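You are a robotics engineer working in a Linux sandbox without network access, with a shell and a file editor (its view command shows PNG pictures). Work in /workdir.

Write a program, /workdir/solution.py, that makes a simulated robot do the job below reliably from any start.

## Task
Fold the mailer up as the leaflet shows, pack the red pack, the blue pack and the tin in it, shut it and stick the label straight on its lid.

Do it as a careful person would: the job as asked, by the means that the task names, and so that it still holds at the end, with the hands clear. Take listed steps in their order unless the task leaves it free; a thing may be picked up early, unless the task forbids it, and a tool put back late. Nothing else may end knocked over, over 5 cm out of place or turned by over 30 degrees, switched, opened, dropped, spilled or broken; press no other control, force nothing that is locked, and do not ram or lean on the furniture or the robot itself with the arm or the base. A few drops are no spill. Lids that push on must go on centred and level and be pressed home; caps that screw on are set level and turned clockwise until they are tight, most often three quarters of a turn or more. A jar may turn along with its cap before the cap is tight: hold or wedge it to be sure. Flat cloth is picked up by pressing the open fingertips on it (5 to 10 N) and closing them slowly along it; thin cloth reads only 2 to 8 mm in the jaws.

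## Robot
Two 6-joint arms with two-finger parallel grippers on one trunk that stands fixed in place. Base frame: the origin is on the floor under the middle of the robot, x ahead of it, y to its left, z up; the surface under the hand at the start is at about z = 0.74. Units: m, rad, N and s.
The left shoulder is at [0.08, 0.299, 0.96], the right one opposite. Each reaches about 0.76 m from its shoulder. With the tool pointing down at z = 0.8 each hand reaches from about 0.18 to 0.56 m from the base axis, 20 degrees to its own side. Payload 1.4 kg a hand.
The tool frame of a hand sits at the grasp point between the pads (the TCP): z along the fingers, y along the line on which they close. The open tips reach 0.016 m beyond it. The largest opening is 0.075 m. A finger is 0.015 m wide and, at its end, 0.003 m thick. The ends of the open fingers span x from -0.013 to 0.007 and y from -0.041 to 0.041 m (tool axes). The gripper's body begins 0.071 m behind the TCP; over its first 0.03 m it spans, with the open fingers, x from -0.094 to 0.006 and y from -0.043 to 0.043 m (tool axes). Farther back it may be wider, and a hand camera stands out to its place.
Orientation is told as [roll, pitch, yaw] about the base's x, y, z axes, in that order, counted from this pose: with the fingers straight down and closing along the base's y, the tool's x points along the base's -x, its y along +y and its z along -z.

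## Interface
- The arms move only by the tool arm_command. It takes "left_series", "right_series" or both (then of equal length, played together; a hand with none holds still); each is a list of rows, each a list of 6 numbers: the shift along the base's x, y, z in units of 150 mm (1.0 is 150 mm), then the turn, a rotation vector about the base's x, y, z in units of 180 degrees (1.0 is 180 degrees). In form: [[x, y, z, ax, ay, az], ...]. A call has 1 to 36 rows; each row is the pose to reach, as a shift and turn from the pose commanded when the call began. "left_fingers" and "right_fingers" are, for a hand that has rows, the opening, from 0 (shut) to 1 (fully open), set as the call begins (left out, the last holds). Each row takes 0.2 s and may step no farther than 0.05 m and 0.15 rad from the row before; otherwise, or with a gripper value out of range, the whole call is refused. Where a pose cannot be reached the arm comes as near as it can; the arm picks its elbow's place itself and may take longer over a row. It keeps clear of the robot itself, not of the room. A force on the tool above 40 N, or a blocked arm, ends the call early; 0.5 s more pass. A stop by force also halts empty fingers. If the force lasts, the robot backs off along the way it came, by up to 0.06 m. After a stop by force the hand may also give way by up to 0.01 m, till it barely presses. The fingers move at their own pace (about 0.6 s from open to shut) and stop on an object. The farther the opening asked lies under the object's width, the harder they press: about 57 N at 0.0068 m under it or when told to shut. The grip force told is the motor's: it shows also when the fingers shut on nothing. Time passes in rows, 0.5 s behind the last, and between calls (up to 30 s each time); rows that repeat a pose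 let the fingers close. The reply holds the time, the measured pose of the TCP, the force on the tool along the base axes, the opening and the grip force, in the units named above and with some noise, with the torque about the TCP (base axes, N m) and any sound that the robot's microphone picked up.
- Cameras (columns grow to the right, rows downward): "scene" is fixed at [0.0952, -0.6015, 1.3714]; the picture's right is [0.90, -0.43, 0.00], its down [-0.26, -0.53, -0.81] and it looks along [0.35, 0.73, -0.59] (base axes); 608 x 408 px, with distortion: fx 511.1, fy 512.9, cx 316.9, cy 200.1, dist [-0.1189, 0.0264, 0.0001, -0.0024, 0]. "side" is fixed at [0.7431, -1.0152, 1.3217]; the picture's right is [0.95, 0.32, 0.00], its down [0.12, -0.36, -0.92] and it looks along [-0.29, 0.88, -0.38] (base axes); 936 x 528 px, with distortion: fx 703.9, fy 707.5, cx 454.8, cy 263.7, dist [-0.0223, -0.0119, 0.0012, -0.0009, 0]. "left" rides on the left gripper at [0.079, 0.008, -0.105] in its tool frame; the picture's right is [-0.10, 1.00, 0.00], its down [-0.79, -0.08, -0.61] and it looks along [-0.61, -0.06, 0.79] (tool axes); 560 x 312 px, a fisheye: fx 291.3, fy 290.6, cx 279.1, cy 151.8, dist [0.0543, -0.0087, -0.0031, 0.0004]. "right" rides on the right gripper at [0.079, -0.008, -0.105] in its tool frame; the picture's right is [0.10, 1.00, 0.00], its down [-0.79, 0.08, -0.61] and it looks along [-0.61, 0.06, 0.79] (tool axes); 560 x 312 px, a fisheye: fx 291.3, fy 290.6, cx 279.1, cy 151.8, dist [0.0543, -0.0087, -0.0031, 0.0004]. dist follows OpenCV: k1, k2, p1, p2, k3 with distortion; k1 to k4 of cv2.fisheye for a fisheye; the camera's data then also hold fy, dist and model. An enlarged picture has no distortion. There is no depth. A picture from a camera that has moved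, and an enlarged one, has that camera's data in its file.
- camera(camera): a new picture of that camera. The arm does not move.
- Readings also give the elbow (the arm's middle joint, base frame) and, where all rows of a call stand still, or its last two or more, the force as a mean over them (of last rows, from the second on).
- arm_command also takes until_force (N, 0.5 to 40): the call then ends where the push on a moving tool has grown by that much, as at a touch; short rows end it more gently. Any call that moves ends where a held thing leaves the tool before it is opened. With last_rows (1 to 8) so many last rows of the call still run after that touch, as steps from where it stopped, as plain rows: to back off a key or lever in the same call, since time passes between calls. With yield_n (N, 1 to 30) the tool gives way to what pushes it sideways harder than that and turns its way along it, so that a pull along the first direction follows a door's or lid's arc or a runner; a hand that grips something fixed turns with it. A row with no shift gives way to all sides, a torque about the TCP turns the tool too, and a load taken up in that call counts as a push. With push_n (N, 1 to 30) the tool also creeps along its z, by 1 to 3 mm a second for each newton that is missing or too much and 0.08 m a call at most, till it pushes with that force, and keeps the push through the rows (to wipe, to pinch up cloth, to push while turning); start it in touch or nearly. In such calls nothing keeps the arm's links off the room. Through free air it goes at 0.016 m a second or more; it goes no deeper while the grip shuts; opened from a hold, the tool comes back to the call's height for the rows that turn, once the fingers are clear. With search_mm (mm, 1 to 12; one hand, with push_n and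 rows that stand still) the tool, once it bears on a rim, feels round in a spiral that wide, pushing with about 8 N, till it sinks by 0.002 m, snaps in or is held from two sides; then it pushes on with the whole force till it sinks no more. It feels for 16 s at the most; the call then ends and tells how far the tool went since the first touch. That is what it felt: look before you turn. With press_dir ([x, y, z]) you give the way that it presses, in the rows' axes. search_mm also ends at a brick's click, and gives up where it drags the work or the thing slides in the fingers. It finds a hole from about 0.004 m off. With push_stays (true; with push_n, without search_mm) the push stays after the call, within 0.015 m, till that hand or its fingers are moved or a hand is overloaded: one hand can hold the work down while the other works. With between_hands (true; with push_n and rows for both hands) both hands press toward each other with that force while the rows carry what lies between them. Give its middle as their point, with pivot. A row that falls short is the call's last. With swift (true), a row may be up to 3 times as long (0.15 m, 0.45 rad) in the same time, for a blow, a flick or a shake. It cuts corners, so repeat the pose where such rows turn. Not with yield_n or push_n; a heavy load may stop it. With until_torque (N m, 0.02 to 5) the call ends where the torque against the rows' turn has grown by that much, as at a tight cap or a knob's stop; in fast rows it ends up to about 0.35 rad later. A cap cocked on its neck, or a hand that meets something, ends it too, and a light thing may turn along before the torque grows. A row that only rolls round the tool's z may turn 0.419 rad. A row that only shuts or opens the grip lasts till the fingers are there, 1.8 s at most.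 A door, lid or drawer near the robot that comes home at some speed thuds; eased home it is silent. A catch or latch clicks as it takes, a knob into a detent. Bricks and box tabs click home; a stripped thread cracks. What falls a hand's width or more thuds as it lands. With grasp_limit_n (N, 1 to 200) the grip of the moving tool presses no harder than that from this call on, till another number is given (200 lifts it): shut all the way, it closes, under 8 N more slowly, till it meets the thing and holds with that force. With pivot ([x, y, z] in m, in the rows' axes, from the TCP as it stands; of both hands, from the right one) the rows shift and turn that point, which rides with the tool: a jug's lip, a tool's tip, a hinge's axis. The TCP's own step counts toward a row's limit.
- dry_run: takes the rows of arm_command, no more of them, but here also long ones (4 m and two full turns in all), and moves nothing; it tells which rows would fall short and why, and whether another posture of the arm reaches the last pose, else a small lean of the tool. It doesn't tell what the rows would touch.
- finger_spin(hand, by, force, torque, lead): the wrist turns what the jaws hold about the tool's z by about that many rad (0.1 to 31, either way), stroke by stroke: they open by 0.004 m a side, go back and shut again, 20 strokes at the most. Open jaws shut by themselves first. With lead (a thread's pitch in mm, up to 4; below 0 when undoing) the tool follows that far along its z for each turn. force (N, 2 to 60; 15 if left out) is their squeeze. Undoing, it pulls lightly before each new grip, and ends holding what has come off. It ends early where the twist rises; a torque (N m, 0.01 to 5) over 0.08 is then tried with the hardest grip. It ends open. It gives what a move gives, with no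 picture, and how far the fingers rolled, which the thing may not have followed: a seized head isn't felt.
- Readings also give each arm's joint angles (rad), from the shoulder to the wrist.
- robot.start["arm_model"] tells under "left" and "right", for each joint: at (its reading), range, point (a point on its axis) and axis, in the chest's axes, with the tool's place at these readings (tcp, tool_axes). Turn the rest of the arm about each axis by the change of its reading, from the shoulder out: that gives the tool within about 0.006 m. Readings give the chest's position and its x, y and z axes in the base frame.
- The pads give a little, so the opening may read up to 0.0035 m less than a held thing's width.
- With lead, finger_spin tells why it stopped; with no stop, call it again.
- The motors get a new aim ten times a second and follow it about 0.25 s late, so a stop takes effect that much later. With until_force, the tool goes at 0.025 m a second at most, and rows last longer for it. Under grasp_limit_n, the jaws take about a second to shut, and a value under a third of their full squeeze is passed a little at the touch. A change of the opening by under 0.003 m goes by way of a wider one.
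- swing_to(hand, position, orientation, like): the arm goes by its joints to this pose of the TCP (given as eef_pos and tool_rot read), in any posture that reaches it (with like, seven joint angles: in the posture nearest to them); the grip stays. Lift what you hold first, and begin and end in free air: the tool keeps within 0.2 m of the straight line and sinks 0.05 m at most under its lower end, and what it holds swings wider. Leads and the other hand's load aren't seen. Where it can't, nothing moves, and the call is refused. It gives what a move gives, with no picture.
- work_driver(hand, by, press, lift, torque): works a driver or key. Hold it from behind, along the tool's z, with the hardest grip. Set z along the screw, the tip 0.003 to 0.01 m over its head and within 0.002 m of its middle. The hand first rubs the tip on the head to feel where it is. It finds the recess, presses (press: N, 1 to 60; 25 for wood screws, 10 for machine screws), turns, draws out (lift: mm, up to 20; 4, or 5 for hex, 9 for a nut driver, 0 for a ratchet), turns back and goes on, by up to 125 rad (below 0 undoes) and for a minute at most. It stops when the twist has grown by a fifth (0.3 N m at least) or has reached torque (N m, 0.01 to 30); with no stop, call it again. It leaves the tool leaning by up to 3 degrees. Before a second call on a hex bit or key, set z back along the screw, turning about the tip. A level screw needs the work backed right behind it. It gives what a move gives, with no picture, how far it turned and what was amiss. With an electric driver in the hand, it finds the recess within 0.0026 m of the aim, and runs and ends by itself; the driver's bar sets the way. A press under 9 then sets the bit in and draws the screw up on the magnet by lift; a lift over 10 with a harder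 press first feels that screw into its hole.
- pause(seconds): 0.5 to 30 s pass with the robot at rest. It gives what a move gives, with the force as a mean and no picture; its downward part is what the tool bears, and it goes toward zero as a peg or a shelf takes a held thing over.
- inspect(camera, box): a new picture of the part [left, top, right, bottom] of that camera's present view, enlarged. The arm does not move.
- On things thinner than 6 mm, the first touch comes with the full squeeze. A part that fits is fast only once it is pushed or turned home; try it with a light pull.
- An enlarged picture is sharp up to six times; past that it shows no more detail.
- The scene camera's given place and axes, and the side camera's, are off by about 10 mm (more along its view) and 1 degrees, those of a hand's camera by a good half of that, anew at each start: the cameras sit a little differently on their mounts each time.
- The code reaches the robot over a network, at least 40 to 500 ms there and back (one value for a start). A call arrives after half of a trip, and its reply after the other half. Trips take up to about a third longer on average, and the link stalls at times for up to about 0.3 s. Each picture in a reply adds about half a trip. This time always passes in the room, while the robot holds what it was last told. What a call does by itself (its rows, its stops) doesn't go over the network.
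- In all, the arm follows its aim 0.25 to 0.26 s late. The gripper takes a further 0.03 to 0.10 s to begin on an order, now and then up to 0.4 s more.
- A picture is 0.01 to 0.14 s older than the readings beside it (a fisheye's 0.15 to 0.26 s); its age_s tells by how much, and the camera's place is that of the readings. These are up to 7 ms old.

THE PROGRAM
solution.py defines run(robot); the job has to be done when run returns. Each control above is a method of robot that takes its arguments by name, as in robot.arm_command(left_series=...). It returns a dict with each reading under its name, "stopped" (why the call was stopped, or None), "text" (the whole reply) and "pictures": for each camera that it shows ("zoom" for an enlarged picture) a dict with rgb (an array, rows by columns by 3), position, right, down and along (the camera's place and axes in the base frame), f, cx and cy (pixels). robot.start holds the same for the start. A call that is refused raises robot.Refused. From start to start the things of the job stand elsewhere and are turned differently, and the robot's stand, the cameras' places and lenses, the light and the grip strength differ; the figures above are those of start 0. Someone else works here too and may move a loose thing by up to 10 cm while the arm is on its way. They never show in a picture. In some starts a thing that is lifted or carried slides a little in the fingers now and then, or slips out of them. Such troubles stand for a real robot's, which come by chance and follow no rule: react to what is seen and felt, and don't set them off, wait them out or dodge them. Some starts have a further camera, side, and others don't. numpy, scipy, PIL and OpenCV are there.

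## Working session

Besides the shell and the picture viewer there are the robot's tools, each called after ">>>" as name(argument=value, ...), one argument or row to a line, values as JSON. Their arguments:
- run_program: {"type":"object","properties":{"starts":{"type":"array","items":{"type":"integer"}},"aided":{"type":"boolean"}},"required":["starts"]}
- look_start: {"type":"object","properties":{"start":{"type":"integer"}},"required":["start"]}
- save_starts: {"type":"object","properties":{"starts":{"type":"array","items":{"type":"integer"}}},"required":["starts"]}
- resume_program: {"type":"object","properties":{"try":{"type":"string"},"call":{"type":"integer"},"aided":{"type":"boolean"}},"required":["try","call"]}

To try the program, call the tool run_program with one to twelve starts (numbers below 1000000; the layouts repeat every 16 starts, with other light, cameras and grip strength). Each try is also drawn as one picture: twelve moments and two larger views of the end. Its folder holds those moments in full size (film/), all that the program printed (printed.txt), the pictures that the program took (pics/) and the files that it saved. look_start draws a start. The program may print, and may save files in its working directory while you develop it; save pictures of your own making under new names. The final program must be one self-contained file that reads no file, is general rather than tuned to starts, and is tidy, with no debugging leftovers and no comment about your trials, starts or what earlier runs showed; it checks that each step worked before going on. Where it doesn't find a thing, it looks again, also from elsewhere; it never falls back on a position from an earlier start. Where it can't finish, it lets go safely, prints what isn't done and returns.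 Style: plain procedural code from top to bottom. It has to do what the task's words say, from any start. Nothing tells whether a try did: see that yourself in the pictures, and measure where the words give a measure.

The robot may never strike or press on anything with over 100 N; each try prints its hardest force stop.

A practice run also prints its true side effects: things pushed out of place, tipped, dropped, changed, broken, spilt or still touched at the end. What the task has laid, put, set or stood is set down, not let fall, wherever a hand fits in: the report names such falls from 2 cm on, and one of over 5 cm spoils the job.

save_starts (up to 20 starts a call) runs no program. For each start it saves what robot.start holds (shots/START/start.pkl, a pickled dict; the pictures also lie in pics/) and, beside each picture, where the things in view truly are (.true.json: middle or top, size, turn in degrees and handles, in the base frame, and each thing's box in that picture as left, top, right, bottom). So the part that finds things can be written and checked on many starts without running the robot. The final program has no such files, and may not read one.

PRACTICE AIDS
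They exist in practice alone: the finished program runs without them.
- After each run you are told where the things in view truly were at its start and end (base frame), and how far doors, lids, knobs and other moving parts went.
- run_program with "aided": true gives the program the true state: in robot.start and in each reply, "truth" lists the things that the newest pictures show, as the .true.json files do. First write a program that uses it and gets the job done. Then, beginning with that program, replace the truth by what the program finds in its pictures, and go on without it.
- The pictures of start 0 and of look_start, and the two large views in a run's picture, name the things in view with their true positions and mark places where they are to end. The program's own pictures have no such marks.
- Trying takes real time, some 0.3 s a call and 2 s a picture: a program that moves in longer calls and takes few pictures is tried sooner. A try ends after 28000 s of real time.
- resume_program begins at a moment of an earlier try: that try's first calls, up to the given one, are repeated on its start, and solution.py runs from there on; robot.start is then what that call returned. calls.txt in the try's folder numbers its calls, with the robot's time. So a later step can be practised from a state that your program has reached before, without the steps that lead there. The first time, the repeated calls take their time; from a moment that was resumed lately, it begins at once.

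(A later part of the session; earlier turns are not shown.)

>>> run_program(
  starts=[112,113,114,115,116,117,118,119,120,121,122,123],
  aided=false,
)

```text
start 112: the program ran to its end; ended at 1021 s after 455 calls; force stops 0; side effects: none; picture: runs/095_start112/film.png
truly, at the start (base frame, m): mailer middle [0.351, -0.015, 0.741], turned -101.0 degrees; red pack middle [0.387, 0.348, 0.751], turned -72.0 degrees; mailer inside top [0.355, -0.016, 0.743], turned -101.0 degrees; blue pack middle [0.585, 0.233, 0.751], turned -167.0 degrees; tin middle [0.557, 0.365, 0.75], turned -134.0 degrees; label middle [0.494, -0.261, 0.815], turned -104.0 degrees; mailer front wall middle [0.268, 0.002, 0.741], turned to 0.0 degrees (shut 90.0, open 0.0); mailer right front ear middle [0.246, -0.114, 0.741], turned to -0.0 degrees (shut 90.0, open 0.0); mailer left inner wall middle [0.389, 0.17, 0.741], turned to 0.0 degrees (shut 90.0, open 0.0); mailer left wall top middle [0.383, 0.139, 0.741], turned to 0.0 degrees (shut 90.0, open 0.0); mailer left front ear middle [0.292, 0.116, 0.741], turned to -0.0 degrees (shut 90.0, open 0.0); mailer right outer wall middle [0.327, -0.138, 0.741], turned to -0.0 degrees (shut 90.0, open 0.0); mailer left outer wall middle [0.376, 0.107, 0.741], turned to -0.0 degrees (shut 90.0, open 0.0); mailer right wall top middle [0.32, -0.17, 0.741], turned to 0.0 degrees (shut 90.0, open 0.0); mailer right inner wall middle [0.314, -0.201, 0.741], turned to 0.0 degrees (shut 90.0, open 0.0); mailer back wall middle [0.435, -0.032, 0.741], turned to -0.0 degrees (shut 90.0, open 0.0)
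truly, at the end (base frame, m): mailer middle [0.39, 0.022, 0.741], turned -77.0 degrees; red pack middle [0.389, 0.074, 0.754], turned -171.0 degrees; mailer inside top [0.394, 0.023, 0.743], turned -77.0 degrees; blue pack middle [0.395, 0.024, 0.754], turned -168.0 degrees; tin middle [0.403, -0.022, 0.753], turned 148.0 degrees; label middle [0.387, 0.01, 0.799], turned -77.0 degrees; mailer left wall top middle [0.369, 0.112, 0.8], turned to 83.5 degrees (shut 90.0, open 0.0); mailer left outer wall middle [0.368, 0.115, 0.771], turned to 89.6 degrees (shut 90.0, open 0.0); mailer left lid wing middle [0.371, 0.103, 0.776], turned to 93.6 degrees (shut 90.0, open 0.0); mailer left inner wall middle [0.369, 0.108, 0.772], turned to 95.7 degrees (shut 90.0, open 0.0); mailer left front ear middle [0.337, 0.104, 0.77], turned to 89.5 degrees (shut 90.0, open 0.0); mailer left back ear middle [0.399, 0.119, 0.769], turned to 89.5 degrees (shut 90.0, open 0.0); mailer lid middle [0.39, 0.022, 0.797], turned to 91.1 degrees (shut 90.0, open 0.0); mailer front wall middle [0.334, 0.009, 0.77], turned to 89.0 degrees (shut 90.0, open 0.0); mailer tuck flap middle [0.337, 0.009, 0.769], turned to 88.5 degrees (shut 90.0, open 0.0); mailer back wall middle [0.444, 0.034, 0.771], turned to 91.3 degrees (shut 90.0, open 0.0)
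truly, parts that move: mailer front wall turns from 90 (shut) to 0 (open) degrees: 0 at the start, 0 to 142.3 on the way, 89 at the end; mailer right front ear turns from 90 (shut) to 0 (open) degrees: -0 at the start, -13.7 to 162.3 on the way, 89.5 at the end; mailer left inner wall turns from 90 (shut) to 0 (open) degrees: 0 at the start, -0.1 to 110.2 on the way, 95.7 at the end; mailer left wall top turns from 90 (shut) to 0 (open) degrees: 0 at the start, -1 to 97.7 on the way, 83.5 at the end; mailer left front ear turns from 90 (shut) to 0 (open) degrees: -0 at the start, -14 to 161 on the way, 89.5 at the end; mailer right outer wall turns from 90 (shut) to 0 (open) degrees: -0 at the start, -0.1 to 90.5 on the way, 89.5 at the end; mailer left outer wall turns from 90 (shut) to 0 (open) degrees: -0 at the start, -4.6 to 90.4 on the way, 89.6 at the end; mailer right wall top turns from 90 (shut) to 0 (open) degrees: 0 at the start, -0.1 to 97.5 on the way, 84.3 at the end
The mailer is folded, packed, shut and labelled.

start 113: the program ran to its end; ended at 1046 s after 535 calls; force stops 0; side effects: none; picture: runs/095_start113/film.png
truly, at the start (base frame, m): mailer middle [0.291, -0.079, 0.741], turned -107.0 degrees; red pack middle [0.424, 0.196, 0.751], turned 165.0 degrees; mailer inside top [0.294, -0.08, 0.743], turned -107.0 degrees; blue pack middle [0.357, 0.345, 0.751], turned 80.0 degrees; tin middle [0.229, 0.23, 0.75], turned -37.0 degrees; label middle [0.417, -0.337, 0.815], turned -81.0 degrees; mailer left inner wall middle [0.347, 0.101, 0.741], turned to 0.0 degrees (shut 90.0, open 0.0); mailer left wall top middle [0.338, 0.071, 0.741], turned to 0.0 degrees (shut 90.0, open 0.0); mailer left outer wall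 middle [0.328, 0.04, 0.741], turned to -0.0 degrees (shut 90.0, open 0.0); mailer left front ear middle [0.245, 0.058, 0.741], turned to -0.0 degrees (shut 90.0, open 0.0); mailer left back ear middle [0.406, 0.008, 0.741], turned to 0.0 degrees (shut 90.0, open 0.0); mailer front wall middle [0.209, -0.054, 0.741], turned to 0.0 degrees (shut 90.0, open 0.0); mailer right outer wall middle [0.253, -0.198, 0.741], turned to -0.0 degrees (shut 90.0, open 0.0); mailer right front ear middle [0.175, -0.166, 0.741], turned to -0.0 degrees (shut 90.0, open 0.0); mailer back wall middle [0.372, -0.105, 0.741], turned to -0.0 degrees (shut 90.0, open 0.0); mailer right wall top middle [0.243, -0.229, 0.741], turned to 0.0 degrees (shut 90.0, open 0.0)
truly, at the end (base frame, m): mailer middle [0.397, -0.02, 0.741], turned -76.0 degrees; red pack middle [0.391, 0.029, 0.754], turned -171.0 degrees; mailer inside top [0.401, -0.019, 0.743], turned -76.0 degrees; blue pack middle [0.399, -0.015, 0.754], turned 8.0 degrees; tin middle [0.41, -0.061, 0.753], turned -114.0 degrees; label middle [0.394, -0.034, 0.799], turned -76.0 degrees; mailer left wall top middle [0.375, 0.07, 0.8], turned to 82.9 degrees (shut 90.0, open 0.0); mailer left outer wall middle [0.374, 0.073, 0.771], turned to 89.6 degrees (shut 90.0, open 0.0); mailer left lid wing middle [0.378, 0.061, 0.776], turned to 93.9 degrees (shut 90.0, open 0.0); mailer left inner wall middle [0.376, 0.066, 0.772], turned to 96.3 degrees (shut 90.0, open 0.0); mailer left front ear middle [0.344, 0.062, 0.77], turned to 89.5 degrees (shut 90.0, open 0.0); mailer left back ear middle [0.405, 0.077, 0.769], turned to 89.5 degrees (shut 90.0, open 0.0); mailer lid middle [0.397, -0.02, 0.797], turned to 91.1 degrees (shut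 90.0, open 0.0); label feeder middle [0.455, -0.331, 0.777], turned -81.0 degrees; mailer front wall middle [0.342, -0.033, 0.77], turned to 89.0 degrees (shut 90.0, open 0.0); mailer tuck flap middle [0.344, -0.033, 0.769], turned to 88.5 degrees (shut 90.0, open 0.0)
truly, parts that move: mailer left inner wall turns from 90 (shut) to 0 (open) degrees: 0 at the start, 0 to 109.4 on the way, 96.3 at the end; mailer left wall top turns from 90 (shut) to 0 (open) degrees: 0 at the start, -0.8 to 97.6 on the way, 82.9 at the end; mailer left outer wall turns from 90 (shut) to 0 (open) degrees: -0 at the start, -7.7 to 90.5 on the way, 89.6 at the end; mailer left front ear turns from 90 (shut) to 0 (open) degrees: -0 at the start, -2.5 to 163.9 on the way, 89.5 at the end; mailer left back ear turns from 90 (shut) to 0 (open) degrees: 0 at the start, -20.7 to 150.3 on the way, 89.5 at the end; mailer front wall turns from 90 (shut) to 0 (open) degrees: 0 at the start, 0 to 142.7 on the way, 89 at the end; mailer right outer wall turns from 90 (shut) to 0 (open) degrees: -0 at the start, -0.4 to 90.4 on the way, 89.6 at the end; mailer right front ear turns from 90 (shut) to 0 (open) degrees: -0 at the start, -14.1 to 161.7 on the way, 89.5 at the end
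Trouble: the left hand missed the card
The mailer is folded, packed, shut and labelled.

start 114: the program ran to its end; ended at 860 s after 432 calls; force stops 0; side effects: none; picture: runs/095_start114/film.png
truly, at the start (base frame, m): mailer middle [0.295, 0.063, 0.741], turned -97.0 degrees; red pack middle [0.272, 0.331, 0.751], turned -143.0 degrees; mailer inside top [0.299, 0.062, 0.743], turned -97.0 degrees; blue pack middle [0.404, 0.329, 0.751], turned -86.0 degrees; tin middle [0.514, 0.273, 0.75], turned -173.0 degrees; label middle [0.526, -0.326, 0.815], turned -129.0 degrees; mailer right outer wall middle [0.279, -0.061, 0.741], turned to -0.0 degrees (shut 90.0, open 0.0); mailer right wall top middle [0.275, -0.093, 0.741], turned to 0.0 degrees (shut 90.0, open 0.0); mailer right inner wall middle [0.271, -0.125, 0.741], turned to 0.0 degrees (shut 90.0, open 0.0); mailer right front ear middle [0.197, -0.043, 0.741], turned to -0.0 degrees (shut 90.0, open 0.0); mailer right back ear middle [0.364, -0.065, 0.741], turned to 0.0 degrees (shut 90.0, open 0.0); mailer left inner wall middle [0.32, 0.25, 0.741], turned to 0.0 degrees (shut 90.0, open 0.0); mailer left wall top middle [0.315, 0.219, 0.741], turned to 0.0 degrees (shut 90.0, open 0.0); mailer left outer wall middle [0.311, 0.187, 0.741], turned to -0.0 degrees (shut 90.0, open 0.0); mailer left front ear middle [0.227, 0.19, 0.741], turned to -0.0 degrees (shut 90.0, open 0.0); mailer front wall middle [0.211, 0.074, 0.741], turned to 0.0 degrees (shut 90.0, open 0.0)
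truly, at the end (base frame, m): mailer middle [0.399, 0.0, 0.741], turned -77.0 degrees; red pack middle [0.399, 0.052, 0.754], turned -170.0 degrees; mailer inside top [0.403, 0.001, 0.743], turned -77.0 degrees; blue pack middle [0.407, 0.003, 0.754], turned -169.0 degrees; tin middle [0.412, -0.043, 0.753], turned 110.0 degrees; label middle [0.394, -0.016, 0.799], turned -77.0 degrees; mailer left wall top middle [0.378, 0.09, 0.8], turned to 83.1 degrees (shut 90.0, open 0.0); mailer left outer wall middle [0.377, 0.094, 0.771], turned to 89.6 degrees (shut 90.0, open 0.0); mailer left lid wing middle [0.38, 0.082, 0.776], turned to 92.2 degrees (shut 90.0, open 0.0); mailer left inner wall middle [0.379, 0.087, 0.772], turned to 96.1 degrees (shut 90.0, open 0.0); mailer left front ear middle [0.347, 0.083, 0.77], turned to 89.5 degrees (shut 90.0, open 0.0); mailer left back ear middle [0.408, 0.097, 0.769], turned to 89.5 degrees (shut 90.0, open 0.0); mailer lid middle [0.399, 0.0, 0.797], turned to 91.1 degrees (shut 90.0, open 0.0); mailer front wall middle [0.343, -0.013, 0.77], turned to 89.0 degrees (shut 90.0, open 0.0); mailer tuck flap middle [0.346, -0.012, 0.769], turned to 88.5 degrees (shut 90.0, open 0.0); mailer back wall middle [0.453, 0.013, 0.771], turned to 91.3 degrees (shut 90.0, open 0.0)
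truly, parts that move: mailer right outer wall turns from 90 (shut) to 0 (open) degrees: -0 at the start, -0 to 90.5 on the way, 89.5 at the end; mailer right wall top turns from 90 (shut) to 0 (open) degrees: 0 at the start, -0.2 to 97.8 on the way, 84.1 at the end; mailer right inner wall turns from 90 (shut) to 0 (open) degrees: 0 at the start, 0 to 108.8 on the way, 95.1 at the end; mailer right front ear turns from 90 (shut) to 0 (open) degrees: -0 at the start, -15.8 to 160.9 on the way, 89.5 at the end; mailer right back ear turns from 90 (shut) to 0 (open) degrees: 0 at the start, -15.6 to 155.3 on the way, 89.5 at the end; mailer left inner wall turns from 90 (shut) to 0 (open) degrees: 0 at the start, -0.2 to 109.9 on the way, 96.1 at the end; mailer left wall top turns from 90 (shut) to 0 (open) degrees: 0 at the start, -0.9 to 97.8 on the way, 83.1 at the end; mailer left outer wall turns from 90 (shut) to 0 (open) degrees: -0 at the start, -5.7 to 90.4 on the way, 89.6 at the end
The mailer is folded, packed, shut and labelled.

start 115: the program ran to its end; ended at 881 s after 476 calls; force stops 0; side effects: none; picture: runs/095_start115/film.png
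truly, at the start (base frame, m): mailer middle [0.284, 0.048, 0.741], turned -107.0 degrees; red pack middle [0.525, 0.297, 0.751], turned -146.0 degrees; mailer inside top [0.288, 0.047, 0.743], turned -107.0 degrees; blue pack middle [0.389, 0.408, 0.751], turned -52.0 degrees; tin middle [0.27, 0.391, 0.75], turned 87.0 degrees; label middle [0.232, -0.31, 0.815], turned -75.0 degrees; mailer right outer wall middle [0.249, -0.072, 0.741], turned to -0.0 degrees (shut 90.0, open 0.0); mailer right wall top middle [0.239, -0.103, 0.741], turned to 0.0 degrees (shut 90.0, open 0.0); mailer right back ear middle [0.331, -0.089, 0.741], turned to 0.0 degrees (shut 90.0, open 0.0); mailer back wall middle [0.367, 0.023, 0.741], turned to -0.0 degrees (shut 90.0, open 0.0); mailer right front ear middle [0.17, -0.04, 0.741], turned to -0.0 degrees (shut 90.0, open 0.0); mailer front wall middle [0.203, 0.072, 0.741], turned to 0.0 degrees (shut 90.0, open 0.0); mailer right inner wall middle [0.23, -0.133, 0.741], turned to 0.0 degrees (shut 90.0, open 0.0); mailer left inner wall middle [0.339, 0.229, 0.741], turned to 0.0 degrees (shut 90.0, open 0.0); mailer left wall top middle [0.329, 0.199, 0.741], turned to 0.0 degrees (shut 90.0, open 0.0); mailer right lid wing middle [0.417, -0.102, 0.741], turned to 0.0 degrees (shut 90.0, open 0.0)
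truly, at the end (base frame, m): mailer middle [0.39, 0.006, 0.741], turned -77.0 degrees; red pack middle [0.391, 0.052, 0.754], turned -168.0 degrees; mailer inside top [0.394, 0.007, 0.743], turned -77.0 degrees; blue pack middle [0.399, 0.01, 0.754], turned 12.0 degrees; label middle [0.39, -0.013, 0.799], turned -75.0 degrees; mailer left wall top middle [0.369, 0.096, 0.8], turned to 84.5 degrees (shut 90.0, open 0.0); label feeder middle [0.27, -0.3, 0.777], turned -75.0 degrees; mailer left outer wall middle [0.368, 0.099, 0.771], turned to 89.5 degrees (shut 90.0, open 0.0); mailer left lid wing middle [0.371, 0.086, 0.776], turned to 94.1 degrees (shut 90.0, open 0.0); mailer left inner wall middle [0.369, 0.092, 0.772], turned to 94.8 degrees (shut 90.0, open 0.0); mailer left front ear middle [0.337, 0.088, 0.77], turned to 89.5 degrees (shut 90.0, open 0.0); mailer left back ear middle [0.399, 0.103, 0.769], turned to 89.5 degrees (shut 90.0, open 0.0); mailer lid middle [0.39, 0.006, 0.797], turned to 91.1 degrees (shut 90.0, open 0.0); red cord tip middle [0.277, -0.414, 0.746], turned -90.0 degrees; mailer front wall middle [0.334, -0.007, 0.77], turned to 88.7 degrees (shut 90.0, open 0.0); mailer tuck flap middle [0.337, -0.007, 0.769], turned to 88.5 degrees (shut 90.0, open 0.0)
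truly, parts that move: mailer right outer wall turns from 90 (shut) to 0 (open) degrees: -0 at the start, -0.3 to 90.5 on the way, 89.6 at the end; mailer right wall top turns from 90 (shut) to 0 (open) degrees: 0 at the start, -0.2 to 97.9 on the way, 83.5 at the end; mailer right back ear turns from 90 (shut) to 0 (open) degrees: 0 at the start, -16 to 163 on the way, 89.5 at the end; mailer back wall turns from 90 (shut) to 0 (open) degrees: -0 at the start, -0.3 to 145 on the way, 91.3 at the end; mailer right front ear turns from 90 (shut) to 0 (open) degrees: -0 at the start, -13.9 to 162.4 on the way, 89.5 at the end; mailer front wall turns from 90 (shut) to 0 (open) degrees: 0 at the start, 0 to 142.5 on the way, 88.7 at the end; mailer right inner wall turns from 90 (shut) to 0 (open) degrees: 0 at the start, 0 to 110.2 on the way, 95.7 at the end; mailer left inner wall turns from 90 (shut) to 0 (open) degrees: 0 at the start, 0 to 109.3 on the way, 94.8 at the end
Trouble: the blue pack slipped out of the fingers
The mailer is folded, packed, shut and labelled.

start 116: the program ran to its end; ended at 978 s after 461 calls; force stops 1, the hardest at 40 N; side effects: none; picture: runs/095_start116/film.png
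truly, at the start (base frame, m): mailer middle [0.403, 0.15, 0.741], turned -118.0 degrees; red pack middle [0.367, 0.456, 0.751], turned -153.0 degrees; mailer inside top [0.406, 0.148, 0.743], turned -118.0 degrees; blue pack middle [0.494, 0.415, 0.751], turned 163.0 degrees; tin middle [0.589, 0.315, 0.75], turned 180.0 degrees; label middle [0.586, -0.268, 0.815], turned -81.0 degrees; mailer right wall top middle [0.328, 0.011, 0.741], turned to 0.0 degrees (shut 90.0, open 0.0); mailer right front ear middle [0.273, 0.086, 0.741], turned to -0.0 degrees (shut 90.0, open 0.0); mailer right inner wall middle [0.313, -0.017, 0.741], turned to 0.0 degrees (shut 90.0, open 0.0); mailer left front ear middle [0.384, 0.293, 0.741], turned to -0.0 degrees (shut 90.0, open 0.0); mailer right outer wall middle [0.344, 0.04, 0.741], turned to -0.0 degrees (shut 90.0, open 0.0); mailer front wall middle [0.328, 0.19, 0.741], turned to 0.0 degrees (shut 90.0, open 0.0); mailer left outer wall middle [0.462, 0.26, 0.741], turned to -0.0 degrees (shut 90.0, open 0.0); mailer right back ear middle [0.422, 0.007, 0.741], turned to 0.0 degrees (shut 90.0, open 0.0); mailer left wall top middle [0.477, 0.288, 0.741], turned to 0.0 degrees (shut 90.0, open 0.0); mailer left inner wall middle [0.492, 0.316, 0.741], turned to 0.0 degrees (shut 90.0, open 0.0)
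truly, at the end (base frame, m): mailer middle [0.39, 0.005, 0.741], turned -77.0 degrees; red pack middle [0.392, 0.052, 0.754], turned -167.0 degrees; blue pack middle [0.398, 0.007, 0.754], turned -168.0 degrees; tin middle [0.402, -0.04, 0.753], turned 102.0 degrees; label middle [0.387, -0.01, 0.799], turned -77.0 degrees; mailer left wall top middle [0.369, 0.095, 0.8], turned to 84.8 degrees (shut 90.0, open 0.0); mailer left outer wall middle [0.369, 0.098, 0.771], turned to 89.5 degrees (shut 90.0, open 0.0); mailer left lid wing middle [0.372, 0.086, 0.776], turned to 92.5 degrees (shut 90.0, open 0.0); mailer left inner wall middle [0.37, 0.091, 0.772], turned to 94.5 degrees (shut 90.0, open 0.0); mailer left front ear middle [0.338, 0.088, 0.77], turned to 89.5 degrees (shut 90.0, open 0.0); mailer left back ear middle [0.4, 0.102, 0.769], turned to 89.5 degrees (shut 90.0, open 0.0); mailer lid middle [0.39, 0.005, 0.797], turned to 91.1 degrees (shut 90.0, open 0.0); mailer front wall middle [0.334, -0.008, 0.77], turned to 89.0 degrees (shut 90.0, open 0.0); mailer tuck flap middle [0.337, -0.007, 0.769], turned to 88.5 degrees (shut 90.0, open 0.0); mailer back wall middle [0.444, 0.017, 0.771], turned to 91.3 degrees (shut 90.0, open 0.0); red cord tip middle [0.427, -0.364, 0.746], turned -90.0 degrees
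truly, parts that move: mailer right wall top turns from 90 (shut) to 0 (open) degrees: 0 at the start, -0.1 to 97.4 on the way, 82.2 at the end; mailer right front ear turns from 90 (shut) to 0 (open) degrees: -0 at the start, -15.1 to 161.1 on the way, 89.5 at the end; mailer right inner wall turns from 90 (shut) to 0 (open) degrees: 0 at the start, 0 to 110.6 on the way, 97.1 at the end; mailer left front ear turns from 90 (shut) to 0 (open) degrees: -0 at the start, -2.5 to 161.9 on the way, 89.5 at the end; mailer right outer wall turns from 90 (shut) to 0 (open) degrees: -0 at the start, -0 to 90.5 on the way, 89.6 at the end; mailer front wall turns from 90 (shut) to 0 (open) degrees: 0 at the start, -0.1 to 142.6 on the way, 89 at the end; mailer left outer wall turns from 90 (shut) to 0 (open) degrees: -0 at the start, -4.9 to 90.5 on the way, 89.5 at the end; mailer right back ear turns from 90 (shut) to 0 (open) degrees: 0 at the start, -14.7 to 155 on the way, 89.5 at the end
Trouble: stopped in row 6 (left hand): the force on the tool passed its limit at 40 N (the readings are from after the stop); the commanded pose is now the measured one
The mailer is folded, packed, shut and labelled.

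start 117: the program ran to its end; ended at 831 s after 468 calls; force stops 0; side effects: none; picture: runs/095_start117/film.png
truly, at the start (base frame, m): mailer middle [0.368, -0.039, 0.741], turned -106.0 degrees; red pack middle [0.257, 0.352, 0.751], turned 55.0 degrees; mailer inside top [0.372, -0.04, 0.743], turned -106.0 degrees; blue pack middle [0.402, 0.251, 0.751], turned -140.0 degrees; tin middle [0.583, 0.176, 0.75], turned -11.0 degrees; label middle [0.437, -0.316, 0.815], turned -112.0 degrees; mailer front wall middle [0.286, -0.016, 0.741], turned to 0.0 degrees (shut 90.0, open 0.0); mailer right front ear middle [0.255, -0.129, 0.741], turned to -0.0 degrees (shut 90.0, open 0.0); mailer right outer wall middle [0.334, -0.159, 0.741], turned to -0.0 degrees (shut 90.0, open 0.0); mailer left inner wall middle [0.42, 0.143, 0.741], turned to 0.0 degrees (shut 90.0, open 0.0); mailer right wall top middle [0.325, -0.19, 0.741], turned to 0.0 degrees (shut 90.0, open 0.0); mailer left wall top middle [0.412, 0.112, 0.741], turned to 0.0 degrees (shut 90.0, open 0.0); mailer left front ear middle [0.32, 0.097, 0.741], turned to -0.0 degrees (shut 90.0, open 0.0); mailer right inner wall middle [0.316, -0.221, 0.741], turned to 0.0 degrees (shut 90.0, open 0.0); mailer left outer wall middle [0.403, 0.081, 0.741], turned to -0.0 degrees (shut 90.0, open 0.0); mailer back wall middle [0.451, -0.063, 0.741], turned to -0.0 degrees (shut 90.0, open 0.0)
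truly, at the end (base frame, m): mailer middle [0.394, 0.033, 0.741], turned -71.0 degrees; red pack middle [0.388, 0.085, 0.754], turned 13.0 degrees; mailer inside top [0.397, 0.035, 0.743], turned -71.0 degrees; blue pack middle [0.397, 0.04, 0.754], turned -163.0 degrees; tin middle [0.41, -0.004, 0.753], turned 7.0 degrees; label middle [0.39, 0.019, 0.799], turned -70.0 degrees; mailer left wall top middle [0.364, 0.121, 0.8], turned to 80.6 degrees (shut 90.0, open 0.0); mailer left outer wall middle [0.363, 0.124, 0.771], turned to 89.6 degrees (shut 90.0, open 0.0); mailer left lid wing middle [0.367, 0.112, 0.776], turned to 92.7 degrees (shut 90.0, open 0.0); mailer left inner wall middle [0.365, 0.117, 0.772], turned to 98.5 degrees (shut 90.0, open 0.0); mailer left back ear middle [0.393, 0.131, 0.769], turned to 89.5 degrees (shut 90.0, open 0.0); mailer left front ear middle [0.333, 0.111, 0.77], turned to 89.5 degrees (shut 90.0, open 0.0); mailer lid middle [0.394, 0.033, 0.797], turned to 91.1 degrees (shut 90.0, open 0.0); label feeder middle [0.473, -0.331, 0.777], turned -112.0 degrees; mailer back wall middle [0.447, 0.051, 0.771], turned to 91.3 degrees (shut 90.0, open 0.0); mailer tuck flap middle [0.343, 0.016, 0.769], turned to 88.5 degrees (shut 90.0, open 0.0)
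truly, parts that move: mailer front wall turns from 90 (shut) to 0 (open) degrees: 0 at the start, 0 to 142.7 on the way, 88.9 at the end; mailer right front ear turns from 90 (shut) to 0 (open) degrees: -0 at the start, -13.6 to 161.3 on the way, 89.5 at the end; mailer right outer wall turns from 90 (shut) to 0 (open) degrees: -0 at the start, -0 to 90.4 on the way, 89.6 at the end; mailer left inner wall turns from 90 (shut) to 0 (open) degrees: 0 at the start, 0 to 109.6 on the way, 98.5 at the end; mailer right wall top turns from 90 (shut) to 0 (open) degrees: 0 at the start, -0.1 to 87.6 on the way, 81.5 at the end; mailer left wall top turns from 90 (shut) to 0 (open) degrees: 0 at the start, -1.2 to 95.5 on the way, 80.6 at the end; mailer left front ear turns from 90 (shut) to 0 (open) degrees: -0 at the start, -2.6 to 162.2 on the way, 89.5 at the end; mailer right inner wall turns from 90 (shut) to 0 (open) degrees: 0 at the start, 0 to 110.9 on the way, 97.7 at the end
The mailer is folded, packed, shut and labelled.

start 118: the program ran to its end; ended at 775 s after 442 calls; force stops 0; side effects: none; picture: runs/095_start118/film.png
truly, at the start (base frame, m): mailer middle [0.294, 0.041, 0.741], turned -55.0 degrees; red pack middle [0.397, 0.419, 0.751], turned -160.0 degrees; mailer inside top [0.297, 0.043, 0.743], turned -55.0 degrees; blue pack middle [0.29, 0.331, 0.751], turned -40.0 degrees; tin middle [0.496, 0.39, 0.75], turned 23.0 degrees; label middle [0.25, -0.307, 0.815], turned -77.0 degrees; mailer front wall middle [0.224, -0.007, 0.741], turned to 0.0 degrees (shut 90.0, open 0.0); mailer back wall middle [0.365, 0.09, 0.741], turned to -0.0 degrees (shut 90.0, open 0.0); mailer right front ear middle [0.291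, -0.103, 0.741], turned to -0.0 degrees (shut 90.0, open 0.0); mailer right outer wall middle [0.365, -0.062, 0.741], turned to -0.0 degrees (shut 90.0, open 0.0); mailer left front ear middle [0.158, 0.09, 0.741], turned to -0.0 degrees (shut 90.0, open 0.0); mailer left outer wall middle [0.223, 0.144, 0.741], turned to -0.0 degrees (shut 90.0, open 0.0); mailer right wall top middle [0.383, -0.089, 0.741], turned to 0.0 degrees (shut 90.0, open 0.0); mailer right back ear middle [0.43, -0.008, 0.741], turned to 0.0 degrees (shut 90.0, open 0.0); mailer left wall top middle [0.205, 0.17, 0.741], turned to 0.0 degrees (shut 90.0, open 0.0); mailer left back ear middle [0.297, 0.185, 0.741], turned to 0.0 degrees (shut 90.0, open 0.0)
truly, at the end (base frame, m): mailer middle [0.401, 0.043, 0.741], turned -77.0 degrees; red pack middle [0.399, 0.097, 0.754], turned -169.0 degrees; mailer inside top [0.405, 0.044, 0.743], turned -77.0 degrees; blue pack middle [0.41, 0.047, 0.754], turned 10.0 degrees; tin middle [0.413, 0.0, 0.753], turned -52.0 degrees; label middle [0.4, 0.022, 0.799], turned -79.0 degrees; mailer left wall top middle [0.381, 0.134, 0.8], turned to 83.3 degrees (shut 90.0, open 0.0); label feeder middle [0.288, -0.298, 0.777], turned -77.0 degrees; mailer left outer wall middle [0.38, 0.137, 0.771], turned to 89.6 degrees (shut 90.0, open 0.0); mailer left lid wing middle [0.383, 0.125, 0.776], turned to 92.5 degrees (shut 90.0, open 0.0); mailer left inner wall middle [0.381, 0.13, 0.772], turned to 95.9 degrees (shut 90.0, open 0.0); mailer left front ear middle [0.349, 0.127, 0.77], turned to 89.5 degrees (shut 90.0, open 0.0); mailer left back ear middle [0.411, 0.14, 0.769], turned to 89.5 degrees (shut 90.0, open 0.0); mailer lid middle [0.401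, 0.043, 0.797], turned to 91.1 degrees (shut 90.0, open 0.0); red cord tip middle [0.277, -0.414, 0.746], turned -90.0 degrees; red cord tip middle [0.277, -0.456, 0.746], turned -90.0 degrees
truly, parts that move: mailer front wall turns from 90 (shut) to 0 (open) degrees: 0 at the start, 0 to 142.2 on the way, 89 at the end; mailer back wall turns from 90 (shut) to 0 (open) degrees: -0 at the start, -0.1 to 145.2 on the way, 91.3 at the end; mailer right front ear turns from 90 (shut) to 0 (open) degrees: -0 at the start, -15.1 to 163.2 on the way, 89.5 at the end; mailer right outer wall turns from 90 (shut) to 0 (open) degrees: -0 at the start, -1.1 to 90.5 on the way, 89.5 at the end; mailer left front ear turns from 90 (shut) to 0 (open) degrees: -0 at the start, -2.5 to 161.3 on the way, 89.5 at the end; mailer left outer wall turns from 90 (shut) to 0 (open) degrees: -0 at the start, -6.1 to 90.4 on the way, 89.6 at the end; mailer right wall top turns from 90 (shut) to 0 (open) degrees: 0 at the start, -0.3 to 97 on the way, 84.8 at the end; mailer right back ear turns from 90 (shut) to 0 (open) degrees: 0 at the start, -15.6 to 158.1 on the way, 89.5 at the end
The mailer is folded, packed, shut and labelled.

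start 119: the program ran to its end; ended at 929 s after 481 calls; force stops 0; side effects: none; picture: runs/095_start119/film.png
truly, at the start (base frame, m): mailer middle [0.412, 0.121, 0.741], turned -105.0 degrees; red pack middle [0.377, 0.404, 0.751], turned 148.0 degrees; mailer inside top [0.415, 0.12, 0.743], turned -105.0 degrees; blue pack middle [0.506, 0.407, 0.751], turned 56.0 degrees; tin middle [0.689, 0.348, 0.75], turned 22.0 degrees; label middle [0.386, -0.252, 0.815], turned -103.0 degrees; mailer right front ear middle [0.299, 0.03, 0.741], turned to -0.0 degrees (shut 90.0, open 0.0); mailer left front ear middle [0.362, 0.256, 0.741], turned to -0.0 degrees (shut 90.0, open 0.0); mailer right wall top middle [0.37, -0.031, 0.741], turned to 0.0 degrees (shut 90.0, open 0.0); mailer right inner wall middle [0.361, -0.062, 0.741], turned to 0.0 degrees (shut 90.0, open 0.0); mailer right outer wall middle [0.378, 0.0, 0.741], turned to -0.0 degrees (shut 90.0, open 0.0); mailer front wall middle [0.329, 0.143, 0.741], turned to 0.0 degrees (shut 90.0, open 0.0); mailer left outer wall middle [0.445, 0.241, 0.741], turned to -0.0 degrees (shut 90.0, open 0.0); mailer left wall top middle [0.453, 0.272, 0.741], turned to 0.0 degrees (shut 90.0, open 0.0); mailer left inner wall middle [0.462, 0.303, 0.741], turned to 0.0 degrees (shut 90.0, open 0.0); mailer right back ear middle [0.462, -0.015, 0.741], turned to 0.0 degrees (shut 90.0, open 0.0)
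truly, at the end (base frame, m): mailer middle [0.386, -0.026, 0.741], turned -71.0 degrees; red pack middle [0.379, 0.025, 0.754], turned -165.0 degrees; mailer inside top [0.389, -0.025, 0.743], turned -71.0 degrees; blue pack middle [0.391, -0.02, 0.754], turned 16.0 degrees; tin middle [0.402, -0.065, 0.753], turned -47.0 degrees; label middle [0.385, -0.04, 0.799], turned -71.0 degrees; mailer left wall top middle [0.355, 0.062, 0.8], turned to 82.9 degrees (shut 90.0, open 0.0); mailer left outer wall middle [0.354, 0.065, 0.771], turned to 89.6 degrees (shut 90.0, open 0.0); mailer left lid wing middle [0.359, 0.053, 0.776], turned to 92.9 degrees (shut 90.0, open 0.0); mailer left inner wall middle [0.357, 0.058, 0.772], turned to 96.4 degrees (shut 90.0, open 0.0); mailer left back ear middle [0.385, 0.072, 0.769], turned to 89.5 degrees (shut 90.0, open 0.0); mailer left front ear middle [0.325, 0.051, 0.77], turned to 89.5 degrees (shut 90.0, open 0.0); label feeder middle [0.424, -0.261, 0.777], turned -103.0 degrees; mailer lid middle [0.386, -0.026, 0.797], turned to 91.1 degrees (shut 90.0, open 0.0); mailer back wall middle [0.438, -0.008, 0.771], turned to 91.3 degrees (shut 90.0, open 0.0); mailer tuck flap middle [0.335, -0.044, 0.769], turned to 88.5 degrees (shut 90.0, open 0.0)
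truly, parts that move: mailer right front ear turns from 90 (shut) to 0 (open) degrees: -0 at the start, -2.5 to 160.6 on the way, 89.5 at the end; mailer left front ear turns from 90 (shut) to 0 (open) degrees: -0 at the start, -15 to 163.6 on the way, 89.5 at the end; mailer right wall top turns from 90 (shut) to 0 (open) degrees: 0 at the start, -1.3 to 97.9 on the way, 81.8 at the end; mailer right inner wall turns from 90 (shut) to 0 (open) degrees: 0 at the start, -0.4 to 110.4 on the way, 97.4 at the end; mailer right outer wall turns from 90 (shut) to 0 (open) degrees: -0 at the start, -1.9 to 90.4 on the way, 89.6 at the end; mailer front wall turns from 90 (shut) to 0 (open) degrees: 0 at the start, -0.2 to 142.9 on the way, 89 at the end; mailer left outer wall turns from 90 (shut) to 0 (open) degrees: -0 at the start, -2 to 90.4 on the way, 89.6 at the end; mailer left wall top turns from 90 (shut) to 0 (open) degrees: 0 at the start, -0.3 to 97.7 on the way, 82.9 at the end
The mailer is folded, packed, shut and labelled.

start 120: the program ran to its end; ended at 854 s after 471 calls; force stops 0; side effects: none; picture: runs/095_start120/film.png
truly, at the start (base frame, m): mailer middle [0.491, -0.023, 0.741], turned 50.0 degrees; red pack middle [0.407, 0.306, 0.751], turned 70.0 degrees; mailer inside top [0.488, -0.021, 0.743], turned 50.0 degrees; blue pack middle [0.498, 0.305, 0.751], turned -70.0 degrees; tin middle [0.6, 0.319, 0.75], turned -130.0 degrees; label middle [0.577, -0.296, 0.815], turned -59.0 degrees; mailer left lid wing middle [0.293, 0.004, 0.741], turned to 0.0 degrees (shut 90.0, open 0.0); mailer left back ear middle [0.352, -0.06, 0.741], turned to 0.0 degrees (shut 90.0, open 0.0); mailer left wall top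 middle [0.391, -0.145, 0.741], turned to 0.0 degrees (shut 90.0, open 0.0); mailer left inner wall middle [0.371, -0.169, 0.741], turned to 0.0 degrees (shut 90.0, open 0.0); mailer left outer wall middle [0.412, -0.12, 0.741], turned to -0.0 degrees (shut 90.0, open 0.0); mailer lid middle [0.361, 0.085, 0.741], turned to -0.0 degrees (shut 90.0, open 0.0); mailer back wall middle [0.425, 0.031, 0.741], turned to -0.0 degrees (shut 90.0, open 0.0); mailer tuck flap middle [0.299, 0.136, 0.741], turned to -0.0 degrees (shut 90.0, open 0.0); mailer right lid wing middle [0.427, 0.167, 0.741], turned to 0.0 degrees (shut 90.0, open 0.0); mailer left front ear middle [0.481, -0.167, 0.741], turned to -0.0 degrees (shut 90.0, open 0.0)
truly, at the end (base frame, m): mailer middle [0.412, -0.004, 0.741], turned -79.0 degrees; red pack middle [0.411, 0.047, 0.754], turned 6.0 degrees; mailer inside top [0.416, -0.003, 0.743], turned -79.0 degrees; blue pack middle [0.42, -0.004, 0.754], turned 9.0 degrees; tin middle [0.425, -0.052, 0.753], turned 151.0 degrees; label middle [0.408, -0.015, 0.799], turned -79.0 degrees; mailer left wall top middle [0.394, 0.087, 0.8], turned to 84.3 degrees (shut 90.0, open 0.0); mailer left outer wall middle [0.393, 0.091, 0.771], turned to 89.5 degrees (shut 90.0, open 0.0); mailer left lid wing middle [0.396, 0.078, 0.776], turned to 93.6 degrees (shut 90.0, open 0.0); mailer left inner wall middle [0.395, 0.084, 0.772], turned to 94.9 degrees (shut 90.0, open 0.0); mailer left front ear middle [0.363, 0.081, 0.769], turned to 89.5 degrees (shut 90.0, open 0.0); mailer left back ear middle [0.424, 0.093, 0.769], turned to 89.5 degrees (shut 90.0, open 0.0); mailer lid middle [0.413, -0.003, 0.797], turned to 91.7 degrees (shut 90.0, open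 0.0); mailer front wall middle [0.356, -0.015, 0.77], turned to 89.3 degrees (shut 90.0, open 0.0); mailer back wall middle [0.467, 0.007, 0.771], turned to 90.8 degrees (shut 90.0, open 0.0); red cord tip middle [0.427, -0.414, 0.746], turned -90.0 degrees
truly, parts that move: mailer left lid wing turns from 90 (shut) to 0 (open) degrees: 0 at the start, 0 to 164.1 on the way, 93.6 at the end; mailer left back ear turns from 90 (shut) to 0 (open) degrees: 0 at the start, -21.9 to 157.7 on the way, 89.5 at the end; mailer left wall top turns from 90 (shut) to 0 (open) degrees: 0 at the start, -1 to 98.2 on the way, 84.3 at the end; mailer left inner wall turns from 90 (shut) to 0 (open) degrees: 0 at the start, -0.1 to 108.5 on the way, 94.9 at the end; mailer left outer wall turns from 90 (shut) to 0 (open) degrees: -0 at the start, -3.4 to 90.4 on the way, 89.5 at the end; mailer lid turns from 90 (shut) to 0 (open) degrees: -0 at the start, -3.3 to 91.9 on the way, 91.7 at the end; mailer back wall turns from 90 (shut) to 0 (open) degrees: -0 at the start, -0.3 to 145.3 on the way, 90.8 at the end; mailer tuck flap turns from 90 (shut) to 0 (open) degrees: -0 at the start, -0.9 to 122.7 on the way, 87.6 at the end
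The mailer is folded, packed, shut and labelled.

start 121: the program ran to its end; ended at 884 s after 518 calls; force stops 1, the hardest at 40 N; side effects: none; picture: runs/095_start121/film.png
truly, at the start (base frame, m): mailer middle [0.472, 0.045, 0.741], turned 138.0 degrees; red pack middle [0.471, 0.291, 0.751], turned -143.0 degrees; mailer inside top [0.469, 0.042, 0.743], turned 138.0 degrees; blue pack middle [0.687, 0.133, 0.751], turned 175.0 degrees; tin middle [0.612, 0.272, 0.75], turned -129.0 degrees; label middle [0.682, -0.321, 0.815], turned -52.0 degrees; mailer tuck flap middle [0.305, -0.141, 0.741], turned to -0.0 degrees (shut 90.0, open 0.0); mailer lid middle [0.359, -0.081, 0.741], turned to -0.0 degrees (shut 90.0, open 0.0); mailer right inner wall middle [0.331, 0.171, 0.741], turned to 0.0 degrees (shut 90.0, open 0.0); mailer right wall top middle [0.355, 0.15, 0.741], turned to 0.0 degrees (shut 90.0, open 0.0); mailer right front ear middle [0.441, 0.186, 0.741], turned to -0.0 degrees (shut 90.0, open 0.0); mailer right outer wall middle [0.379, 0.128, 0.741], turned to -0.0 degrees (shut 90.0, open 0.0); mailer right lid wing middle [0.279, -0.011, 0.741], turned to 0.0 degrees (shut 90.0, open 0.0); mailer back wall middle [0.415, -0.019, 0.741], turned to -0.0 degrees (shut 90.0, open 0.0); mailer left lid wing middle [0.437, -0.153, 0.741], turned to 0.0 degrees (shut 90.0, open 0.0); mailer right back ear middle [0.328, 0.06, 0.741], turned to 0.0 degrees (shut 90.0, open 0.0)
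truly, at the end (base frame, m): mailer middle [0.41, 0.021, 0.741], turned -79.0 degrees; red pack middle [0.41, 0.066, 0.754], turned -171.0 degrees; mailer inside top [0.413, 0.022, 0.743], turned -79.0 degrees; blue pack middle [0.416, 0.023, 0.754], turned -171.0 degrees; tin middle [0.422, -0.027, 0.753], turned 157.0 degrees; label middle [0.409, 0.01, 0.799], turned -78.0 degrees; mailer left wall top middle [0.391, 0.112, 0.8], turned to 84.7 degrees (shut 90.0, open 0.0); mailer left outer wall middle [0.391, 0.115, 0.771], turned to 89.5 degrees (shut 90.0, open 0.0); mailer left lid wing middle [0.393, 0.103, 0.776], turned to 93.2 degrees (shut 90.0, open 0.0); mailer left inner wall middle [0.392, 0.108, 0.772], turned to 94.6 degrees (shut 90.0, open 0.0); mailer left front ear middle [0.36, 0.106, 0.77], turned to 89.5 degrees (shut 90.0, open 0.0); mailer left back ear middle [0.422, 0.118, 0.769], turned to 89.5 degrees (shut 90.0, open 0.0); mailer lid middle [0.41, 0.021, 0.797], turned to 91.1 degrees (shut 90.0, open 0.0); mailer front wall middle [0.354, 0.01, 0.77], turned to 89.0 degrees (shut 90.0, open 0.0); mailer tuck flap middle [0.357, 0.011, 0.769], turned to 88.5 degrees (shut 90.0, open 0.0); mailer back wall middle [0.464, 0.032, 0.771], turned to 91.3 degrees (shut 90.0, open 0.0)
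truly, parts that move: mailer tuck flap turns from 90 (shut) to 0 (open) degrees: -0 at the start, -0.2 to 125.2 on the way, 88.5 at the end; mailer lid turns from 90 (shut) to 0 (open) degrees: -0 at the start, -3.7 to 91.1 on the way, 91.1 at the end; mailer right inner wall turns from 90 (shut) to 0 (open) degrees: 0 at the start, 0 to 110.2 on the way, 98.7 at the end; mailer right wall top turns from 90 (shut) to 0 (open) degrees: 0 at the start, -0.2 to 97.1 on the way, 80.4 at the end; mailer right front ear turns from 90 (shut) to 0 (open) degrees: -0 at the start, -15.4 to 160.8 on the way, 89.5 at the end; mailer right outer wall turns from 90 (shut) to 0 (open) degrees: -0 at the start, -0.2 to 90.5 on the way, 89.6 at the end; mailer right lid wing turns from 90 (shut) to 0 (open) degrees: 0 at the start, 0 to 169.4 on the way, 93 at the end; mailer back wall turns from 90 (shut) to 0 (open) degrees: -0 at the start, -1.1 to 144.4 on the way, 91.3 at the end
The mailer is folded, packed, shut and labelled.

start 122: the program ran to its end; ended at 793 s after 415 calls; force stops 0; side effects: none; picture: runs/095_start122/film.png
truly, at the start (base frame, m): mailer middle [0.356, 0.07, 0.741], turned -82.0 degrees; red pack middle [0.371, 0.382, 0.751], turned -5.0 degrees; mailer inside top [0.36, 0.07, 0.743], turned -82.0 degrees; blue pack middle [0.496, 0.364, 0.751], turned 75.0 degrees; tin middle [0.607, 0.333, 0.75], turned 4.0 degrees; label middle [0.583, -0.236, 0.815], turned -94.0 degrees; mailer right front ear middle [0.288, -0.058, 0.741], turned to -0.0 degrees (shut 90.0, open 0.0); mailer front wall middle [0.271, 0.059, 0.741], turned to 0.0 degrees (shut 90.0, open 0.0); mailer right outer wall middle [0.372, -0.054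, 0.741], turned to -0.0 degrees (shut 90.0, open 0.0); mailer right wall top middle [0.376, -0.086, 0.741], turned to 0.0 degrees (shut 90.0, open 0.0); mailer right inner wall middle [0.381, -0.118, 0.741], turned to 0.0 degrees (shut 90.0, open 0.0); mailer left inner wall middle [0.331, 0.257, 0.741], turned to 0.0 degrees (shut 90.0, open 0.0); mailer left wall top middle [0.335, 0.226, 0.741], turned to 0.0 degrees (shut 90.0, open 0.0); mailer right back ear middle [0.455, -0.035, 0.741], turned to 0.0 degrees (shut 90.0, open 0.0); mailer left outer wall middle [0.339, 0.194, 0.741], turned to -0.0 degrees (shut 90.0, open 0.0); mailer back wall middle [0.441, 0.081, 0.741], turned to -0.0 degrees (shut 90.0, open 0.0)
truly, at the end (base frame, m): mailer middle [0.406, -0.031, 0.741], turned -79.0 degrees; red pack middle [0.409, 0.021, 0.754], turned 10.0 degrees; mailer inside top [0.41, -0.03, 0.743], turned -79.0 degrees; blue pack middle [0.417, -0.032, 0.754], turned 10.0 degrees; tin middle [0.417, -0.079, 0.753], turned -72.0 degrees; label middle [0.408, -0.046, 0.799], turned -80.0 degrees; mailer left wall top middle [0.388, 0.06, 0.8], turned to 81.5 degrees (shut 90.0, open 0.0); mailer left outer wall middle [0.387, 0.063, 0.771], turned to 89.6 degrees (shut 90.0, open 0.0); mailer left lid wing middle [0.39, 0.051, 0.776], turned to 91.2 degrees (shut 90.0, open 0.0); mailer left inner wall middle [0.389, 0.056, 0.772], turned to 97.7 degrees (shut 90.0, open 0.0); mailer left front ear middle [0.357, 0.054, 0.77], turned to 89.5 degrees (shut 90.0, open 0.0); mailer left back ear middle [0.418, 0.066, 0.769], turned to 89.5 degrees (shut 90.0, open 0.0); mailer lid middle [0.407, -0.031, 0.797], turned to 91.1 degrees (shut 90.0, open 0.0);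 red cord tip middle [0.377, -0.414, 0.746], turned -90.0 degrees; mailer front wall middle [0.35, -0.042, 0.77], turned to 89.0 degrees (shut 90.0, open 0.0); mailer tuck flap middle [0.353, -0.042, 0.769], turned to 88.5 degrees (shut 90.0, open 0.0)
truly, parts that move: mailer right front ear turns from 90 (shut) to 0 (open) degrees: -0 at the start, -13.7 to 162.6 on the way, 89.5 at the end; mailer front wall turns from 90 (shut) to 0 (open) degrees: 0 at the start, 0 to 142.8 on the way, 89 at the end; mailer right outer wall turns from 90 (shut) to 0 (open) degrees: -0 at the start, -0.5 to 90.5 on the way, 89.5 at the end; mailer right wall top turns from 90 (shut) to 0 (open) degrees: 0 at the start, 0 to 97.7 on the way, 84.2 at the end; mailer right inner wall turns from 90 (shut) to 0 (open) degrees: 0 at the start, 0 to 109.3 on the way, 95.1 at the end; mailer left inner wall turns from 90 (shut) to 0 (open) degrees: 0 at the start, -0.1 to 110.6 on the way, 97.7 at the end; mailer left wall top turns from 90 (shut) to 0 (open) degrees: 0 at the start, -0.9 to 97.5 on the way, 81.5 at the end; mailer right back ear turns from 90 (shut) to 0 (open) degrees: 0 at the start, -15.7 to 159.2 on the way, 89.5 at the end
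The mailer is folded, packed, shut and labelled.

start 123: the program ran to its end; ended at 940 s after 484 calls; force stops 0; side effects: none; picture: runs/095_start123/film.png
truly, at the start (base frame, m): mailer middle [0.467, 0.008, 0.741], turned -26.0 degrees; red pack middle [0.327, 0.259, 0.751], turned 151.0 degrees; mailer inside top [0.468, 0.011, 0.743], turned -26.0 degrees; blue pack middle [0.402, 0.386, 0.751], turned -127.0 degrees; tin middle [0.622, 0.399, 0.75], turned 32.0 degrees; label middle [0.32, -0.168, 0.815], turned -118.0 degrees; mailer left front ear middle [0.324, -0.017, 0.741], turned to -0.0 degrees (shut 90.0, open 0.0); label feeder middle [0.354, -0.187, 0.777], turned -118.0 degrees; mailer left wall top middle [0.325, 0.076, 0.741], turned to 0.0 degrees (shut 90.0, open 0.0); mailer left outer wall middle [0.354, 0.062, 0.741], turned to -0.0 degrees (shut 90.0, open 0.0); mailer left inner wall middle [0.296, 0.09, 0.741], turned to 0.0 degrees (shut 90.0, open 0.0); mailer front wall middle [0.429, -0.069, 0.741], turned to 0.0 degrees (shut 90.0, open 0.0); mailer left back ear middle [0.398, 0.135, 0.741], turned to 0.0 degrees (shut 90.0, open 0.0); mailer left lid wing middle [0.446, 0.207, 0.741], turned to 0.0 degrees (shut 90.0, open 0.0); mailer back wall middle [0.504, 0.085, 0.741], turned to -0.0 degrees (shut 90.0, open 0.0); mailer right front ear middle [0.535, -0.119, 0.741], turned to -0.0 degrees (shut 90.0, open 0.0)
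truly, at the end (base frame, m): mailer middle [0.394, 0.029, 0.741], turned -77.0 degrees; red pack middle [0.397, 0.075, 0.754], turned -167.0 degrees; blue pack middle [0.403, 0.032, 0.754], turned -167.0 degrees; tin middle [0.409, -0.014, 0.753], turned -44.0 degrees; label middle [0.392, 0.011, 0.799], turned -76.0 degrees; mailer left wall top middle [0.372, 0.12, 0.8], turned to 84.2 degrees (shut 90.0, open 0.0); mailer left outer wall middle [0.372, 0.123, 0.771], turned to 89.5 degrees (shut 90.0, open 0.0); mailer left lid wing middle [0.375, 0.11, 0.776], turned to 93.5 degrees (shut 90.0, open 0.0); mailer left inner wall middle [0.373, 0.116, 0.772], turned to 95.1 degrees (shut 90.0, open 0.0); mailer left front ear middle [0.341, 0.112, 0.77], turned to 89.5 degrees (shut 90.0, open 0.0); mailer left back ear middle [0.403, 0.127, 0.769], turned to 89.5 degrees (shut 90.0, open 0.0); mailer lid middle [0.394, 0.03, 0.797], turned to 91.1 degrees (shut 90.0, open 0.0); label feeder middle [0.354, -0.187, 0.777], turned -118.0 degrees; red cord tip middle [0.377, -0.414, 0.746], turned -90.0 degrees; mailer front wall middle [0.338, 0.016, 0.77], turned to 87.7 degrees (shut 90.0, open 0.0); mailer tuck flap middle [0.341, 0.017, 0.769], turned to 88.4 degrees (shut 90.0, open 0.0)
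truly, parts that move: mailer left front ear turns from 90 (shut) to 0 (open) degrees: -0 at the start, -9.5 to 163.3 on the way, 89.5 at the end; mailer left wall top turns from 90 (shut) to 0 (open) degrees: 0 at the start, -1.3 to 98 on the way, 84.2 at the end; mailer left outer wall turns from 90 (shut) to 0 (open) degrees: -0 at the start, -3.9 to 90.5 on the way, 89.5 at the end; mailer left inner wall turns from 90 (shut) to 0 (open) degrees: 0 at the start, -0.1 to 109.9 on the way, 95.1 at the end; mailer front wall turns from 90 (shut) to 0 (open) degrees: 0 at the start, -0.1 to 140.6 on the way, 87.7 at the end; mailer left back ear turns from 90 (shut) to 0 (open) degrees: 0 at the start, -19.8 to 159.3 on the way, 89.5 at the end; mailer left lid wing turns from 90 (shut) to 0 (open) degrees: 0 at the start, 0 to 164.1 on the way, 93.5 at the end; mailer back wall turns from 90 (shut) to 0 (open) degrees: -0 at the start, -0.4 to 144.4 on the way, 91.3 at the end
The mailer is folded, packed, shut and labelled.
```

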